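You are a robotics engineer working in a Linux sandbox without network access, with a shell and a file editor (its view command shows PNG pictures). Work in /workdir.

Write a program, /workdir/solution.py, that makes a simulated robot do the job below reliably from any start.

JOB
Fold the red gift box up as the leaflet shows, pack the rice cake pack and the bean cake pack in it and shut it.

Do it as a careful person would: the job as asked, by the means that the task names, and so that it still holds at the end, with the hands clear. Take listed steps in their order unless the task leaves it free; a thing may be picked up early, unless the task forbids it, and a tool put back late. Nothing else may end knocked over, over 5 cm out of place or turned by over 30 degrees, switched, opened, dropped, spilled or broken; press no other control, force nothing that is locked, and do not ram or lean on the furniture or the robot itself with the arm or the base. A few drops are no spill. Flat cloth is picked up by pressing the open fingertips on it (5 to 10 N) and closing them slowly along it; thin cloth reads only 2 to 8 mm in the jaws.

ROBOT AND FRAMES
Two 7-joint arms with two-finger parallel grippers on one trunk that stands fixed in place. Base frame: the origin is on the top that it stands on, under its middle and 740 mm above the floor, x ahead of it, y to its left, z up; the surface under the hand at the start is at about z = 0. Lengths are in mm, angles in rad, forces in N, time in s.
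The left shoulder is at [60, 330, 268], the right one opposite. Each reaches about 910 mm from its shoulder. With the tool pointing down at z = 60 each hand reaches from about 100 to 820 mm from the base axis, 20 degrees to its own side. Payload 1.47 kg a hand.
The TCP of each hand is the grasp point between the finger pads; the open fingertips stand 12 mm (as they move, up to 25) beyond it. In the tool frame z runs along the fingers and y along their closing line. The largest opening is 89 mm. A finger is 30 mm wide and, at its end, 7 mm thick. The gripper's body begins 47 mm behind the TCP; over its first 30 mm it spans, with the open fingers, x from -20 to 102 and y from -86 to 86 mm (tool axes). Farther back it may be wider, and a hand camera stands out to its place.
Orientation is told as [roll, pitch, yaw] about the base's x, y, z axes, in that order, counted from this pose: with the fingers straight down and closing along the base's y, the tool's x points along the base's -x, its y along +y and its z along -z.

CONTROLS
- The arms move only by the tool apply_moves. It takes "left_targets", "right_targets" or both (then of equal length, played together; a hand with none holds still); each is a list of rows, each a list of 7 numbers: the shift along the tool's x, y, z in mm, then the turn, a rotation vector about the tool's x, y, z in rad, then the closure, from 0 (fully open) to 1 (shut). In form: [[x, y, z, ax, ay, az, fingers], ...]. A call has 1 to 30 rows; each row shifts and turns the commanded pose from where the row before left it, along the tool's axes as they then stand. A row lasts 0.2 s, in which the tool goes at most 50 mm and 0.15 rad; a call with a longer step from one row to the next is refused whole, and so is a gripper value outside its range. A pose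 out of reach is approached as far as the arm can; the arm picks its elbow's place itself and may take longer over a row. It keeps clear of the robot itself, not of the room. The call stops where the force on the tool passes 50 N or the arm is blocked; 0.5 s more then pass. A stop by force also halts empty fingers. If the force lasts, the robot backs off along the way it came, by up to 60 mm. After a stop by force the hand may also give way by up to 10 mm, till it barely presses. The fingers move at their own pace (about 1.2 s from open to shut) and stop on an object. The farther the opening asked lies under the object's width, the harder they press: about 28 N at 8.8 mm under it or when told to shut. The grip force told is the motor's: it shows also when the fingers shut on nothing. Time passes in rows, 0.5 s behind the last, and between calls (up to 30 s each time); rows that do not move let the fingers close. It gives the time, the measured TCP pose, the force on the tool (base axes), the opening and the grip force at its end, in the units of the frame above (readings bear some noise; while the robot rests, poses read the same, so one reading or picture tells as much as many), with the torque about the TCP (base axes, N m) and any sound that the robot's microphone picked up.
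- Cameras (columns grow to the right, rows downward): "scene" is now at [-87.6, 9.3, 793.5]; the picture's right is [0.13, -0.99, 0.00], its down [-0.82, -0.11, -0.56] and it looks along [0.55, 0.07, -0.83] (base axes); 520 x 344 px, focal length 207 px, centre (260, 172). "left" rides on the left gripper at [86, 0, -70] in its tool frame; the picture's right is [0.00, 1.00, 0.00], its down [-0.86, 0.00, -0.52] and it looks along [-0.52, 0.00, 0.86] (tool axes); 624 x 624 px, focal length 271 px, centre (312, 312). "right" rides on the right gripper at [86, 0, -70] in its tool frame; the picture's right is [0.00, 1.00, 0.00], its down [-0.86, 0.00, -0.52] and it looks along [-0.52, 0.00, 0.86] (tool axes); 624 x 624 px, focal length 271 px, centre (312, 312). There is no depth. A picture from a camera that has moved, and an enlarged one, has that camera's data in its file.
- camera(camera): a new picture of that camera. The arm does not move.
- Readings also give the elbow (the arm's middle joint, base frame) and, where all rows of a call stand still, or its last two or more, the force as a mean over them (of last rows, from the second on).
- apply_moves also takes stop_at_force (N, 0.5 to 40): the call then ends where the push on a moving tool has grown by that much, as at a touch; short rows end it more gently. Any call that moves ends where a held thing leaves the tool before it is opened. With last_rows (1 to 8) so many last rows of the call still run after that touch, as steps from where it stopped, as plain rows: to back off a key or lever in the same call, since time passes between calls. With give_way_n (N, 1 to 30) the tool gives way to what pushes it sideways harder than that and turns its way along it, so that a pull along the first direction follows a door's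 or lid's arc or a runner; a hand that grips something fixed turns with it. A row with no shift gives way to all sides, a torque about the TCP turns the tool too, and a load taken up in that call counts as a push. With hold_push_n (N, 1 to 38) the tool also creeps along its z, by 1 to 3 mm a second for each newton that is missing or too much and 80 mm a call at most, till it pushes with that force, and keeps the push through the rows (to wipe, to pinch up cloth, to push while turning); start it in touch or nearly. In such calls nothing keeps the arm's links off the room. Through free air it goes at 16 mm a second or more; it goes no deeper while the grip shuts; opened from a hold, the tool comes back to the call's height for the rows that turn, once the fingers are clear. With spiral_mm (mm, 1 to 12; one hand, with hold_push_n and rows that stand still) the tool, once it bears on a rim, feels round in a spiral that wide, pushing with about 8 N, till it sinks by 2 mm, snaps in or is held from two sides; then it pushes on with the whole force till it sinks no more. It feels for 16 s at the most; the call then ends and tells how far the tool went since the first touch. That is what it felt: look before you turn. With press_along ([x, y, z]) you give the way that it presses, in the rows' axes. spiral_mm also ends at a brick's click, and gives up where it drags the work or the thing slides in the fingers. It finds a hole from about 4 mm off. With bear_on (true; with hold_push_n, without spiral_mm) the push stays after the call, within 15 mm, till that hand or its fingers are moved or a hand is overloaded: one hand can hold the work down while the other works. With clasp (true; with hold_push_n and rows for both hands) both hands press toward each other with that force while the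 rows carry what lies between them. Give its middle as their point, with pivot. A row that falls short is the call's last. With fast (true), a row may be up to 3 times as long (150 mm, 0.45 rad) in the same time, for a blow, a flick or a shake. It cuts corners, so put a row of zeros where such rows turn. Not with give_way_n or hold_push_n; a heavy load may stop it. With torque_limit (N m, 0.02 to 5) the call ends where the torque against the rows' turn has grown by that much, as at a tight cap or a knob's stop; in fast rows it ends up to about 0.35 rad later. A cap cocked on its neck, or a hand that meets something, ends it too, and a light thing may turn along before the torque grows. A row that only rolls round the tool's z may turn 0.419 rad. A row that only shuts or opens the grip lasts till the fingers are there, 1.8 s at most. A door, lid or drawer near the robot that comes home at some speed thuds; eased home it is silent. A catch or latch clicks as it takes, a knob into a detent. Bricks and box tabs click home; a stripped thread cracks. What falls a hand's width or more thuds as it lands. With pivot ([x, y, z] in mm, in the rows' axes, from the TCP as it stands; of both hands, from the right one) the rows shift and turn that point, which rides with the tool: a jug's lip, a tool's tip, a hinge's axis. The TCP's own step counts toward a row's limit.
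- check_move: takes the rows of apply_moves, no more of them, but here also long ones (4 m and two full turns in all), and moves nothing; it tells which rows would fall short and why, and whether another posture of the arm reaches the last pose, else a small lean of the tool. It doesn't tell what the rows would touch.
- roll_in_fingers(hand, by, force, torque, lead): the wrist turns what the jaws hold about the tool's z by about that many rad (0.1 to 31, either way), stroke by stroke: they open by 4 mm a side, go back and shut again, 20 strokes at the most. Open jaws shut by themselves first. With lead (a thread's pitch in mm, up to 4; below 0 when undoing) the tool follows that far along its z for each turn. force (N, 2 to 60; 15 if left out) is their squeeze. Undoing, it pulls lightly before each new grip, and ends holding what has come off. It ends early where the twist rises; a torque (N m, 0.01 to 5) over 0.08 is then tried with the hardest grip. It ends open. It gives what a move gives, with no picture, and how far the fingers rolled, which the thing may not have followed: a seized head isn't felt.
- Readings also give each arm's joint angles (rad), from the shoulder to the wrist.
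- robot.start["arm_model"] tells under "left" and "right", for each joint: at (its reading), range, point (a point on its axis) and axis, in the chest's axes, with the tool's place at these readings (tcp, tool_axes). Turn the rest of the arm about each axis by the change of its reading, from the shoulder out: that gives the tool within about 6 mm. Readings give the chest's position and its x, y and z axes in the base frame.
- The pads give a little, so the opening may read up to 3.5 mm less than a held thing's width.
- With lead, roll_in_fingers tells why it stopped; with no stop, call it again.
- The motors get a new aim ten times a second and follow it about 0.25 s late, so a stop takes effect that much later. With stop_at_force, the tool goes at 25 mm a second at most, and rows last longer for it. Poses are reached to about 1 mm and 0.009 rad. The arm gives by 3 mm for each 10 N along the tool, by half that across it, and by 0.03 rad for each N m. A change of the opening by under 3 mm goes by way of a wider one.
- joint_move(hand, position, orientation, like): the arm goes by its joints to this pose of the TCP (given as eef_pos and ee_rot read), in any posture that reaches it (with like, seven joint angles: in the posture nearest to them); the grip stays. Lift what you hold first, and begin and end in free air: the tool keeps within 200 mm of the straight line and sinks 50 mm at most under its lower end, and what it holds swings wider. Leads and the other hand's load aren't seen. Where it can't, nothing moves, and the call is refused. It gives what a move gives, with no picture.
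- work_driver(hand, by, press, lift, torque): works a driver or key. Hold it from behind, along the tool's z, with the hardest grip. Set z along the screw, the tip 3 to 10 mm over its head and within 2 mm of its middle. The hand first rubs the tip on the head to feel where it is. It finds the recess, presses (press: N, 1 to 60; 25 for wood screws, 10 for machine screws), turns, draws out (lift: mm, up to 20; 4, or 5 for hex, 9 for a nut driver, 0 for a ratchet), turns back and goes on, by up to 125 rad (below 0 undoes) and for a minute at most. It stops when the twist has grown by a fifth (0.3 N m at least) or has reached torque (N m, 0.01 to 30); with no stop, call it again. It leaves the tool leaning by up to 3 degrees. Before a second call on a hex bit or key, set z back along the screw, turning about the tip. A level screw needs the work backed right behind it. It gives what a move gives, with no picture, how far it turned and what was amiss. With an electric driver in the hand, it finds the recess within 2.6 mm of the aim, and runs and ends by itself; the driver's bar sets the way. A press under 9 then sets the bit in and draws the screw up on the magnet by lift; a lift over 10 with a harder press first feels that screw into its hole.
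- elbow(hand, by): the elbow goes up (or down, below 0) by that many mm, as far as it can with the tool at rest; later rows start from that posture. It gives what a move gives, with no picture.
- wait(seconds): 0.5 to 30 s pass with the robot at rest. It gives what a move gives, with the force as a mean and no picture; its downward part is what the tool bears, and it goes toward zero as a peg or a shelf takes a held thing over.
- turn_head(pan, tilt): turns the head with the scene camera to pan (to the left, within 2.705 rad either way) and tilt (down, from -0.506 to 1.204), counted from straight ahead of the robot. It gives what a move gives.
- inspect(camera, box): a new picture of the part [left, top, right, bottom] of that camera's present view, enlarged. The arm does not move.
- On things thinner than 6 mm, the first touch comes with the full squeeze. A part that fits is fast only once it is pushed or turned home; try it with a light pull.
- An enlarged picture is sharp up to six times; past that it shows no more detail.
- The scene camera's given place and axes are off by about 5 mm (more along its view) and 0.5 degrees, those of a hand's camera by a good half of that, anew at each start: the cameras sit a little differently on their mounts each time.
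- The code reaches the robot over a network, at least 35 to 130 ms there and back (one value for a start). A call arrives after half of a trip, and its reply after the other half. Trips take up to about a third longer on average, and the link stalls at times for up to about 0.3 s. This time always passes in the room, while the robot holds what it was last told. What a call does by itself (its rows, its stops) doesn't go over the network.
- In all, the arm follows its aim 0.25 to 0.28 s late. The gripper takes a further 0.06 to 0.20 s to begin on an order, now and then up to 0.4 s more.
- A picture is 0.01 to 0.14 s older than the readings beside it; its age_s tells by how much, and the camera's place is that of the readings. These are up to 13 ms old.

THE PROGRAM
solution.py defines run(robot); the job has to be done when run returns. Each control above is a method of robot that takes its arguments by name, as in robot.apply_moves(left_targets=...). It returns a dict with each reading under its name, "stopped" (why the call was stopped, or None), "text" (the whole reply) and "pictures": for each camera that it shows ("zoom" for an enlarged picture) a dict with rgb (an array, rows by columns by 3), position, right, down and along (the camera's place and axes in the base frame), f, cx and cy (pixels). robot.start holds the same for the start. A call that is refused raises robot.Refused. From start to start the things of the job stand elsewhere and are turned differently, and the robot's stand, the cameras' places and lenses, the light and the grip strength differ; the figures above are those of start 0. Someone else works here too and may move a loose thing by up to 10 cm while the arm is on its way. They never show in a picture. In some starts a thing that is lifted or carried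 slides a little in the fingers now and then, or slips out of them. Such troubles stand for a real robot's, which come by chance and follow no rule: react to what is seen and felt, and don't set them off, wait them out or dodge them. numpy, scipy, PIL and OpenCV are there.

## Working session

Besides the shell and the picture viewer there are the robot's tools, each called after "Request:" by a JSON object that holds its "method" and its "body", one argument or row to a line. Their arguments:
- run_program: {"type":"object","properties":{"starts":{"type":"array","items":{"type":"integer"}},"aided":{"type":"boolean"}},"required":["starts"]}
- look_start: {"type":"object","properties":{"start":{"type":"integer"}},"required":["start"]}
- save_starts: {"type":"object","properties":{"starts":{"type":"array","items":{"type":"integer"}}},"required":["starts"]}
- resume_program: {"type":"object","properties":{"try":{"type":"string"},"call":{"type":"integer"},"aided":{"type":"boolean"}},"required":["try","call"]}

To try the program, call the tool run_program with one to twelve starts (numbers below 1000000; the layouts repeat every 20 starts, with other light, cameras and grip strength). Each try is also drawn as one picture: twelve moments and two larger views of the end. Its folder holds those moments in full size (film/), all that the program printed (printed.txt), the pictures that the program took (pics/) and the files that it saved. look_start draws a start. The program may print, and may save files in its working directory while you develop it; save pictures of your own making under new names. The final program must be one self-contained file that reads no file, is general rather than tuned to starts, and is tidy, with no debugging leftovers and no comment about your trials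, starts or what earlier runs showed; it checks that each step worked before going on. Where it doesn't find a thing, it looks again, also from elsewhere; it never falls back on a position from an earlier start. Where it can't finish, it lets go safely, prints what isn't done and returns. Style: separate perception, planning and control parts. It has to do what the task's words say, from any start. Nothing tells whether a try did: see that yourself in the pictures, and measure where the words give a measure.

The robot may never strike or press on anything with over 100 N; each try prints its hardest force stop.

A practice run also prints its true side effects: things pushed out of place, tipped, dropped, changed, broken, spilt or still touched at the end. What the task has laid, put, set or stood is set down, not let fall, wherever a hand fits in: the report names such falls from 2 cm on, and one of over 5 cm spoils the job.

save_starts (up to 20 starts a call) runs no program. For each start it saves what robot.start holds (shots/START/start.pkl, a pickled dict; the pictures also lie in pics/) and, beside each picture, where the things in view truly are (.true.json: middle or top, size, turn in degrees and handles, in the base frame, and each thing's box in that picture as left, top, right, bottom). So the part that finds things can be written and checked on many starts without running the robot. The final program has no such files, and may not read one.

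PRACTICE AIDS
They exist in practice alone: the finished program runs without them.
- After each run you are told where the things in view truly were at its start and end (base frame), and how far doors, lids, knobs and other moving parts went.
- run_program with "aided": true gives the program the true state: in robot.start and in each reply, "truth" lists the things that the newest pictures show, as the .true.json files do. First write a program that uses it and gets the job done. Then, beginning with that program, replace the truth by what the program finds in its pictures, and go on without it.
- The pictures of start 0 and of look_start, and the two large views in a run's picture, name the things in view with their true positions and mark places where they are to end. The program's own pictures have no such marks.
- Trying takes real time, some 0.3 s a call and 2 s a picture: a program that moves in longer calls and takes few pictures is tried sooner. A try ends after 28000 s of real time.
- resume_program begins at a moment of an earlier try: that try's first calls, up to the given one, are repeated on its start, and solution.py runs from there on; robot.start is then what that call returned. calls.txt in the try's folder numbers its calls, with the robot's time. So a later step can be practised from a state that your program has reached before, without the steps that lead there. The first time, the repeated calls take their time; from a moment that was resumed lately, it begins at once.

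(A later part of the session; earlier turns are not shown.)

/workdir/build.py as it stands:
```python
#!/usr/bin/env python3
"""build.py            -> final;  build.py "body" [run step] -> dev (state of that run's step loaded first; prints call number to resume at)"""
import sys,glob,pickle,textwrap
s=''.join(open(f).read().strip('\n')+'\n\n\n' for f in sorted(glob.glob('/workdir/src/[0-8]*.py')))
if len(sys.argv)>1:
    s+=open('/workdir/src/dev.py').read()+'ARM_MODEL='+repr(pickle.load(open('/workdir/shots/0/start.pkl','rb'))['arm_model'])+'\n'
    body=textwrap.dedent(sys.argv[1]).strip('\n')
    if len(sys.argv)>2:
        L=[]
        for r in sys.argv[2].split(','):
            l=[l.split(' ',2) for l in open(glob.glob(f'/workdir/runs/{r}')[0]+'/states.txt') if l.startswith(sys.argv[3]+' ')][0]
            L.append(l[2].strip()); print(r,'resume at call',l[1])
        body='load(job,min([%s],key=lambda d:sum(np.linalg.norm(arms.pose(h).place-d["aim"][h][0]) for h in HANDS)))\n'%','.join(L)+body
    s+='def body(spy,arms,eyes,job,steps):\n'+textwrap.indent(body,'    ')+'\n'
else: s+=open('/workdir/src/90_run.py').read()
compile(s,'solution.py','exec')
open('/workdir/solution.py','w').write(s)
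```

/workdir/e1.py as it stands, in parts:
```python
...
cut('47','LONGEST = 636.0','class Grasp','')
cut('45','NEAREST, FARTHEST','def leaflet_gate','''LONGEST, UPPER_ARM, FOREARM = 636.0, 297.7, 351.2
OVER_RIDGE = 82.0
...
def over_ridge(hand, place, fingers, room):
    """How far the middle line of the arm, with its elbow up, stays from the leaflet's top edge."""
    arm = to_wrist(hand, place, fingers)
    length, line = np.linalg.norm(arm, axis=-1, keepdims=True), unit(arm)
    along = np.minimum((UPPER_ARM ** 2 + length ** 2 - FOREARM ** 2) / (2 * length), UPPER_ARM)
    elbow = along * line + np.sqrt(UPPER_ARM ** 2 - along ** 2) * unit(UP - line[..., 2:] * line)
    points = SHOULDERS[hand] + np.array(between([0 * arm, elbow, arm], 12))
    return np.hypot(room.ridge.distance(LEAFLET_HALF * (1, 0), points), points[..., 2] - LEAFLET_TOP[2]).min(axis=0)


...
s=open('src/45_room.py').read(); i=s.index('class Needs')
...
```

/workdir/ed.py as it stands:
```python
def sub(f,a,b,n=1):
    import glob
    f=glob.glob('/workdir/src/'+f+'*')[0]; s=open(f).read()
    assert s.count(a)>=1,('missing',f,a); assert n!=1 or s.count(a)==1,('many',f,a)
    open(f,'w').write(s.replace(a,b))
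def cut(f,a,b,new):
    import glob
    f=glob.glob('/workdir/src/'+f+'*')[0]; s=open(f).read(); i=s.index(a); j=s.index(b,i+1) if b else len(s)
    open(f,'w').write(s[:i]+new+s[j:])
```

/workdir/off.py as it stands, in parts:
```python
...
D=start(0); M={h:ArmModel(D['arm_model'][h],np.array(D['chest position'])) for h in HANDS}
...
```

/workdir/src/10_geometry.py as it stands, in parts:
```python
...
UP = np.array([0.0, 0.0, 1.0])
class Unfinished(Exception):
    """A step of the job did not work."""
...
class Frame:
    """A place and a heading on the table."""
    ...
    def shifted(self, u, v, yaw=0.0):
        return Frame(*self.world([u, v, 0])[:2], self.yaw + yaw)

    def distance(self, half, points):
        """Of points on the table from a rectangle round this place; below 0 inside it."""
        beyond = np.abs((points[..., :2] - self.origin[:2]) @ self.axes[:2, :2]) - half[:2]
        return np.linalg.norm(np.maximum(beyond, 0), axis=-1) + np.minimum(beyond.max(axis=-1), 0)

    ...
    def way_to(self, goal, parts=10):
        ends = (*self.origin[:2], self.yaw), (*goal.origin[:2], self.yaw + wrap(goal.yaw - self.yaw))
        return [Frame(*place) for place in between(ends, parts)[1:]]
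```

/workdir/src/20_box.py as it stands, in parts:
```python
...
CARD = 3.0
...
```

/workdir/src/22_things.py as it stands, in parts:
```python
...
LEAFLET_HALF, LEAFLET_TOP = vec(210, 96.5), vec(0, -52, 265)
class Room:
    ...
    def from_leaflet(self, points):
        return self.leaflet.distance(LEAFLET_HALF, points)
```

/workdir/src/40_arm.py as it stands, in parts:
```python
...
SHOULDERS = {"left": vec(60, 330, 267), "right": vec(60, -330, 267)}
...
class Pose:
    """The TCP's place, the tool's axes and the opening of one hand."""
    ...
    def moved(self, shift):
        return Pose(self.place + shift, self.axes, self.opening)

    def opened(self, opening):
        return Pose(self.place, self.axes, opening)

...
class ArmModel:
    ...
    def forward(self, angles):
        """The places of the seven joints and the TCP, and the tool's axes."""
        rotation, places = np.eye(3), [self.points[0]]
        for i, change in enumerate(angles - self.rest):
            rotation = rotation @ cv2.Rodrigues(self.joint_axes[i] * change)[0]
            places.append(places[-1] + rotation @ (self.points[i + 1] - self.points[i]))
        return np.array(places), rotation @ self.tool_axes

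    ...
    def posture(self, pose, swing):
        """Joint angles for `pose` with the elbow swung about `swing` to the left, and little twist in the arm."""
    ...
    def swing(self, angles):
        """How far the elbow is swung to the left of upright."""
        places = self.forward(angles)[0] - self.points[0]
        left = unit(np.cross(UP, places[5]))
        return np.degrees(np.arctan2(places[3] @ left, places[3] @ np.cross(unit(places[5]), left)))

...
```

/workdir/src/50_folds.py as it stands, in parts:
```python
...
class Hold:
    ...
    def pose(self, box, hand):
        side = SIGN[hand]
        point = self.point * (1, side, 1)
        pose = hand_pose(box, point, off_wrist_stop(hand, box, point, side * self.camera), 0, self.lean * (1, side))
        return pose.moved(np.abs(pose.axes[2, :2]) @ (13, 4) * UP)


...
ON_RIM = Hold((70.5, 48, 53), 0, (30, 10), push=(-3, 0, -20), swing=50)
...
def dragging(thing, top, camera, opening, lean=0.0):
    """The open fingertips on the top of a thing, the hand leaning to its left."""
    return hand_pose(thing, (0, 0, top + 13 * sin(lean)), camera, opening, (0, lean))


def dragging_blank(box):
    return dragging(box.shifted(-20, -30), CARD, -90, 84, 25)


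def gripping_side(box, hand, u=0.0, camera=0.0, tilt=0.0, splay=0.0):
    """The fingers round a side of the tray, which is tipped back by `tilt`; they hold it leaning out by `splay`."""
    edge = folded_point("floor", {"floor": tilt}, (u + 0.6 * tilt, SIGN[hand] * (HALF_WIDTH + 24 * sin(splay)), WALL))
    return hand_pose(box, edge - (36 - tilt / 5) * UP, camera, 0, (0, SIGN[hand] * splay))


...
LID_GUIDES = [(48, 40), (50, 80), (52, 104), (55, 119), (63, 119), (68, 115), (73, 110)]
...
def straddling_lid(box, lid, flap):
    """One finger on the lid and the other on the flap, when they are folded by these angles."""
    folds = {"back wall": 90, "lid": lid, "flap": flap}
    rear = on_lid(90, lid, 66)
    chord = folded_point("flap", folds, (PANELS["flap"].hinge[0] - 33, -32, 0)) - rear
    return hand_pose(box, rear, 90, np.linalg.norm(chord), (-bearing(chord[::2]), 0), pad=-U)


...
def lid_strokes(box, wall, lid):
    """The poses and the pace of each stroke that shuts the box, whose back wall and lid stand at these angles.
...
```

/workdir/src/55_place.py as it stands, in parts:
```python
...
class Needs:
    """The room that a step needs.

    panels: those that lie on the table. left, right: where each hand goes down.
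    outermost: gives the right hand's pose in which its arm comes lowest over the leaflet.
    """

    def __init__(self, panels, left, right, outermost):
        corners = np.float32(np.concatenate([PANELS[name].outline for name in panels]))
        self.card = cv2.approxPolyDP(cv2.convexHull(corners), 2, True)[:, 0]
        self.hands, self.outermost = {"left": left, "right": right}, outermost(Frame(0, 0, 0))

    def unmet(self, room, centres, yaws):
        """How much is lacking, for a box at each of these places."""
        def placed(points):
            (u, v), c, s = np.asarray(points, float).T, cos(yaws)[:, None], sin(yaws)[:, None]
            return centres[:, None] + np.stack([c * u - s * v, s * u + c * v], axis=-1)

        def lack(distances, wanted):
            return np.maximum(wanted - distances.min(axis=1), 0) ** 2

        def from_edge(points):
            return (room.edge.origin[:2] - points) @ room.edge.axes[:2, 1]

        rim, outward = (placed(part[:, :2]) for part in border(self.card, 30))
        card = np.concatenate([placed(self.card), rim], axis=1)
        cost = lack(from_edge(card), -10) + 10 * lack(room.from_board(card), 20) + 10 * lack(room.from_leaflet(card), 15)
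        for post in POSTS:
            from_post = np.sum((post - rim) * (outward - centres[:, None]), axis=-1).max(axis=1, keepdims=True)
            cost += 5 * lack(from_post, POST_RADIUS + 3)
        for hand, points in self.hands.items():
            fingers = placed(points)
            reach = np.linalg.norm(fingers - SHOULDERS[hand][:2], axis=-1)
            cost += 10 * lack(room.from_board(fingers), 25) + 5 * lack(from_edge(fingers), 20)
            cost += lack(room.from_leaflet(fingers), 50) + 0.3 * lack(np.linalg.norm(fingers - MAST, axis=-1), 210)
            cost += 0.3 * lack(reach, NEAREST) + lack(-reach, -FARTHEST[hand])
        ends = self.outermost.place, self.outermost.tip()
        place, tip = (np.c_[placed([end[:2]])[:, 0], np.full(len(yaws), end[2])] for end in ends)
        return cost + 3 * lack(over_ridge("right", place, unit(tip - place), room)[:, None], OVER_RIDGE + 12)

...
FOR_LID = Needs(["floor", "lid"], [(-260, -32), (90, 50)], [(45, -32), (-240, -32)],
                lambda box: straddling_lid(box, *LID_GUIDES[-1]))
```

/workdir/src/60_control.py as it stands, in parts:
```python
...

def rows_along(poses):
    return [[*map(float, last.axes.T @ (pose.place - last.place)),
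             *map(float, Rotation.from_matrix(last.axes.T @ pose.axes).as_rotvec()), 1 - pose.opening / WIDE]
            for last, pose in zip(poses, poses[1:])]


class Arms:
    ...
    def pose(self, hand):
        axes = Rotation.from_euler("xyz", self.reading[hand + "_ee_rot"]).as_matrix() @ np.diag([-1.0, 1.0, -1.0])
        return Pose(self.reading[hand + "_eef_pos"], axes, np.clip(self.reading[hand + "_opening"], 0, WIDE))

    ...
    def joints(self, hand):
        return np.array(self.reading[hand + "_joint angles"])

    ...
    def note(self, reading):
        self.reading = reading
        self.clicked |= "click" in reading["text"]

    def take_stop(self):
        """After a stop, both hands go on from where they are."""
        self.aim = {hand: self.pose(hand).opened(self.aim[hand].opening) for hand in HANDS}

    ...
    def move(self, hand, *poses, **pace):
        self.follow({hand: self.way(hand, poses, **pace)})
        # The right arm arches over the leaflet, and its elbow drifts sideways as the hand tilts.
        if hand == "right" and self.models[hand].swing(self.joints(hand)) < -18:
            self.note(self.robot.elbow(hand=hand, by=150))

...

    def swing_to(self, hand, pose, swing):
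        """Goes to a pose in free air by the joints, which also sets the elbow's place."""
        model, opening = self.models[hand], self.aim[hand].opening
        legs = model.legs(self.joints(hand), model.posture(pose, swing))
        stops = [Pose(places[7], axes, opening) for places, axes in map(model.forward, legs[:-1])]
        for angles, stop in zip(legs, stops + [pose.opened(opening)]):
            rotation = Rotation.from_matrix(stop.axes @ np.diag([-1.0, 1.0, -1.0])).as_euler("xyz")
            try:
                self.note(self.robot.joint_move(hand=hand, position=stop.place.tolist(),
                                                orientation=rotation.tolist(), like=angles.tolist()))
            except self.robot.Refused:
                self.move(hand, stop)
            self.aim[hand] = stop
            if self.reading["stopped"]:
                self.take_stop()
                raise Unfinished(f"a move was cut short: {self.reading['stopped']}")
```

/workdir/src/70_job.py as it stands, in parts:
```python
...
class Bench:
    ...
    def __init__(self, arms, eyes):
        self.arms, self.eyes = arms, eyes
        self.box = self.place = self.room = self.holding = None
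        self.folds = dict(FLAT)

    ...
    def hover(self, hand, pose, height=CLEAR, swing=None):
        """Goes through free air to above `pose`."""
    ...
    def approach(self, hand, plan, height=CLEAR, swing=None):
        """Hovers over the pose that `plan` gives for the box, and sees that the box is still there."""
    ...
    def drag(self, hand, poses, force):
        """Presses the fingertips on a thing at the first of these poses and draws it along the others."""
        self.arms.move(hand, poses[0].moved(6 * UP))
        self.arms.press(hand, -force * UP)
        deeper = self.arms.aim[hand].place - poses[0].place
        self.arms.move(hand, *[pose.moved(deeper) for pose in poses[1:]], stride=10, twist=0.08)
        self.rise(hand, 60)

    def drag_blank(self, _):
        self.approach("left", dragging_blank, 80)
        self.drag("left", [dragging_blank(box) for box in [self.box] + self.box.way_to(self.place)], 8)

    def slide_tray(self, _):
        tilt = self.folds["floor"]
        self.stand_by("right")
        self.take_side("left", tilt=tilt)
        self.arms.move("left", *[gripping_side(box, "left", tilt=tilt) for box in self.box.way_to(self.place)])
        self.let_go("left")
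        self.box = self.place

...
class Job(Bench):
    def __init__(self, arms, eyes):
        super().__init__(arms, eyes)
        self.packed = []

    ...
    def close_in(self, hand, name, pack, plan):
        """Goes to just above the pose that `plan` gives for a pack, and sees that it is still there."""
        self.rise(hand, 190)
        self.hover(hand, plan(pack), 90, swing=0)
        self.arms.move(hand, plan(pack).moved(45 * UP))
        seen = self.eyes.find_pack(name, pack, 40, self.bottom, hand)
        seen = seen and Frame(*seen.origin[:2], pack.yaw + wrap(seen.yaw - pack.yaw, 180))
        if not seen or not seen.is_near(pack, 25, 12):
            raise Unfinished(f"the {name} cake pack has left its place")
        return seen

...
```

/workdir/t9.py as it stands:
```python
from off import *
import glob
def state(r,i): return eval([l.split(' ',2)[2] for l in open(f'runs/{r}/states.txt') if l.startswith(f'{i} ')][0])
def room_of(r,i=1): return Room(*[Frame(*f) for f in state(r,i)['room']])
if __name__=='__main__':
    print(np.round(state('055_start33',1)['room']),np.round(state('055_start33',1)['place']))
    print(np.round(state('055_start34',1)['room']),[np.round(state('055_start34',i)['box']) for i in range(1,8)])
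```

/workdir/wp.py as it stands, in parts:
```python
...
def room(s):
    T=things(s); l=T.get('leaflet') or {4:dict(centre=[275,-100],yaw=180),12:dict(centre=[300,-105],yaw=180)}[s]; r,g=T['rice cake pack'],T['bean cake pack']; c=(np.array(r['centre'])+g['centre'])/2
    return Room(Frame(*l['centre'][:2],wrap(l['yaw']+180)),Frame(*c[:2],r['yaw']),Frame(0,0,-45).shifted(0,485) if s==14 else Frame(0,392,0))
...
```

```bash
cd /workdir && python3 - <<'E'
from ed import *
cut('50','def dragging_blank','def gripping_side','''def dragging_blank(box, start):
    """The left hand near the blank's middle, or farther out if the arm would have to fold too tightly at the start."""
    cramped = max(0.0, 300 - np.linalg.norm((start.origin - SHOULDERS["left"])[:2]))
    return dragging(box.shifted(min(50.0, 2 * cramped - 20), -30), CARD, -90, 84, 25)


''')
cut('70','    def drag_blank','    def slide_tray','''    def drag_blank(self, _):
        start = self.box
        self.approach("left", lambda box: dragging_blank(box, start), 80)
        self.drag("left", [dragging_blank(box, start) for box in [self.box] + self.box.way_to(self.place)], 8)

''')
sub('45','''def leaflet_gate''','''def far_swing(hand, room):
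    """The elbow's swing for reaching far. A shoulder bulges to the left, and so must turn away from a near leaflet."""
    return 25.0 if room.from_ridge(SHOULDERS[hand]) < 145 else 0.0


def leaflet_gate''')
sub('45','room.ridge.distance(LEAFLET_HALF * (1, 0), points)','room.from_ridge(points)')
sub('22','''        return self.leaflet.distance(LEAFLET_HALF, points)
''','''        return self.leaflet.distance(LEAFLET_HALF, points)

    def from_ridge(self, points):
        return self.ridge.distance(LEAFLET_HALF * (1, 0), points)
''')
sub('70','self.hover(hand, plan(pack), 90, swing=0)','self.hover(hand, plan(pack), 90, far_swing(hand, self.room))')
cut('60','    def swing_to',None,'''    def swing_to(self, hand, pose, swing):
        """Goes to a pose in free air by the joints, which also sets the elbow's place."""
        model, opening = self.models[hand], self.aim[hand].opening
        legs = model.legs(self.joints(hand), model.posture(pose, swing))
        stops = [Pose(places[7], axes, opening) for places, axes in map(model.forward, legs[:-1])]
        for angles, stop in zip(legs, stops + [pose.opened(opening)]):
            try:
                self.joint_move(hand, stop, angles)
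            except self.robot.Refused:
                # On a straight line instead, but turning the same way round as the joints would.
                halfway = model.forward((self.joints(hand) + angles) / 2)[1]
                self.move(hand, Pose((self.aim[hand].place + stop.place) / 2, halfway, opening), stop)

    def joint_move(self, hand, pose, angles):
        rotation = Rotation.from_matrix(pose.axes @ FINGERS_DOWN).as_euler("xyz")
        self.note(self.robot.joint_move(hand=hand, position=pose.place.tolist(),
                                        orientation=rotation.tolist(), like=angles.tolist()))
        self.aim[hand] = pose
        if self.reading["stopped"]:
            self.take_stop()
            raise Unfinished(f"a move was cut short: {self.reading['stopped']}")
''')
sub('60','''.as_matrix() @ np.diag([-1.0, 1.0, -1.0])''','''.as_matrix() @ FINGERS_DOWN''')
sub('60','''def rows_along''','''FINGERS_DOWN = np.diag([-1.0, 1.0, -1.0])


def rows_along''')
E
cat > t10.py <<'E'
from t9 import *
R=room_of('055_start34'); box=Frame(392,-13,-46)
L=M['left'].posture(ON_RIM.pose(box,'left'),50); PL=M['left'].forward(L)[0]
def pts(P): return np.concatenate([np.linspace(P[i],P[j],20) for i,j in((0,3),(3,5),(5,6),(6,7))])
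for box in (Frame(392,-13,-46),Frame(422,137,-6),Frame(454,150,-7),Frame(415,194,5)):
  L=M['left'].posture(ON_RIM.pose(box,'left'),50); PL=M['left'].forward(L)[0]
  S=lid_strokes(box,37,0); o=[]
  for p in [S[0][0][0].moved(110*UP)]+[s[0][-1] for s in S[:9]]:
    a=M['right'].posture(p,0); P=pts(M['right'].forward(a)[0])
    o.append('%d/%d'%(np.linalg.norm(P[:,:2],axis=1).min(),np.linalg.norm(P[:,None]-pts(PL),axis=2).min()))
  print(*o)
E
export OMP_NUM_THREADS=1 OPENBLAS_NUM_THREADS=1; python3 t10.py
```

```text
115/97 117/126 137/124 169/136 195/139 206/141 208/145 208/137 208/137 314/99
95/209 101/209 126/223 163/252 190/223 203/182 208/145 208/137 208/137 286/99
114/200 118/205 142/217 176/242 200/223 212/182 215/145 215/137 215/137 290/99
95/206 101/208 125/215 159/247 183/223 196/182 201/145 200/137 200/137 270/99
```

```bash
cd /workdir && cat > t10.py <<'E'
from t9 import *
def pts(P): return np.concatenate([np.linspace(P[i],P[j],20) for i,j in((0,3),(3,5),(5,6),(6,7))])
for box,sw in [(Frame(392,-13,-46),s) for s in(50,60,70,80)]+[(Frame(400,-20,-36),50),(Frame(400,-20,-36),65),(Frame(422,137,-6),70)]:
  L=M['left'].posture(ON_RIM.pose(box,'left'),sw); PL=M['left'].forward(L)[0]
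  S=lid_strokes(box,37,0); o=[]
  for p in [S[0][0][0].moved(110*UP)]+[s[0][-1] for s in S[:9]]:
    a=M['right'].posture(p,0); P=pts(M['right'].forward(a)[0]); D=np.linalg.norm(P[:,None]-pts(PL),axis=2); i,j=np.unravel_index(D.argmin(),D.shape)
    o.append('%d%s%s'%(D.min(),'ufwt'[i//20],'ufwt'[j//20]))
  print(sw,int(M['left'].swing(L)),PL[3].round(),L.round(1),*o)
E
export OMP_NUM_THREADS=1 OPENBLAS_NUM_THREADS=1; python3 t10.py
```

```text
50 48 [322. 212. 346.] [ 0.3  1.2  0.9  0.9 -0.6  1.9  0.2] 97tu 126wu 124wu 136wu 139wf 141wf 145tt 137tt 137tt 99tt
60 59 [328. 218. 333.] [ 0.2  1.3  1.1  0.9 -0.8  1.9  0.2] 102tu 126wu 125wu 141wu 146wf 147wf 145tt 137tt 137tt 99tt
70 69 [333. 222. 319.] [ 0.2  1.3  1.3  0.9 -0.9  2.   0.3] 106tu 125wu 125wu 145wu 151tf 151wf 145tt 137tt 137tt 99tt
80 80 [336. 224. 304.] [ 0.2  1.4  1.5  0.9 -1.1  2.   0.3] 108tu 123wu 124wu 148wu 155tf 154wf 145tt 137tt 137tt 99tt
50 47 [329. 232. 350.] [ 0.2  1.2  0.9  0.9 -0.5  1.8  0.3] 162tu 182wu 181wu 191wu 185wf 182tt 145tt 137tt 137tt 99tt
65 63 [338. 242. 329.] [ 0.1  1.3  1.2  0.9 -0.8  1.9  0.4] 169tu 183wu 184wu 199wu 195tf 182tt 145tt 137tt 137tt 99tt
70 75 [311. 477. 330.] [ 2.4 -1.3 -1.7  1.6 -0.9  1.7  0.8] 209tu 209wu 223wu 261wu 222tt 182tt 144tt 136tt 136tt 98tt
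```

View /workdir/runs/055_start34/film/10_688s.png

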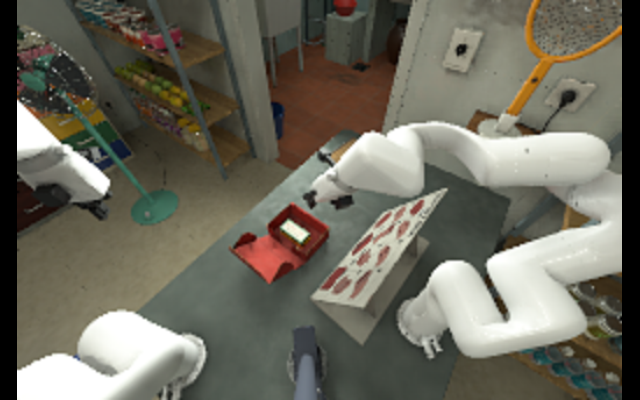

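```bash
cd /workdir && python3 - <<'E'
from ed import *
sub('55','''    outermost: gives the right hand's pose in which its arm comes lowest over the leaflet.
''','''    outermost: gives the right hand's pose in which its arm comes lowest over the leaflet.
    aside: how far the left shoulder must lie to the left of the box, so that the arms do not cross.
''')
sub('55','def __init__(self, panels, left, right, outermost):','def __init__(self, panels, left, right, outermost, aside=-np.inf):')
sub('55','''        self.hands, self.outermost = {"left": left, "right": right}, outermost(Frame(0, 0, 0))''','''        self.hands, self.outermost, self.aside = {"left": left, "right": right}, outermost(Frame(0, 0, 0)), aside''')
sub('55','''        ends = self.outermost.place''','''        leftward = placed([(0, 1)]) - centres[:, None]
        cost += lack(np.sum((SHOULDERS["left"][:2] - centres[:, None]) * leftward, axis=-1), self.aside)
        ends = self.outermost.place''')
sub('55','straddling_lid(box, *LID_GUIDES[-1]))','straddling_lid(box, *LID_GUIDES[-1]), aside=85)')
E
export OMP_NUM_THREADS=1 OPENBLAS_NUM_THREADS=1; python3 wp.py | cut -d'|' -f1,7,8 | tr '\n' ' '; ./build.py "steps()"
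```

```text
0|432,177,1:0|ear 232 c100 1|411,196,6:6|ear 228 c94 2|432,177,1:0|ear 295 c100 3|442,170,-2:0|ear 257 c105 4|442,183,0:3|ear 251 c97 5|410,152,-3:65|ear 231 c90 6|455,151,-8:0|ear 344 c123 7|423,194,5:0|ear 269 c94 8|419,158,-2:1|ear 274 c95 9|415,187,5:1|ear 274 c94 10|436,188,3:0|ear 298 c98 11|448,152,-6:0|ear 238 c118 12|442,178,0:0|ear 300 c99 14|393,-7,-35:38|ear 413 c109 15|461,178,-4:3|ear 321 c107 16|442,183,1:0|ear 227 c95 17|452,155,-7:1|ear 238 c125 18|435,184,2:0|ear 258 c95 19|408,199,7:10|ear 261 c94 2.7356441020965576 46.260068635922046 26 
```

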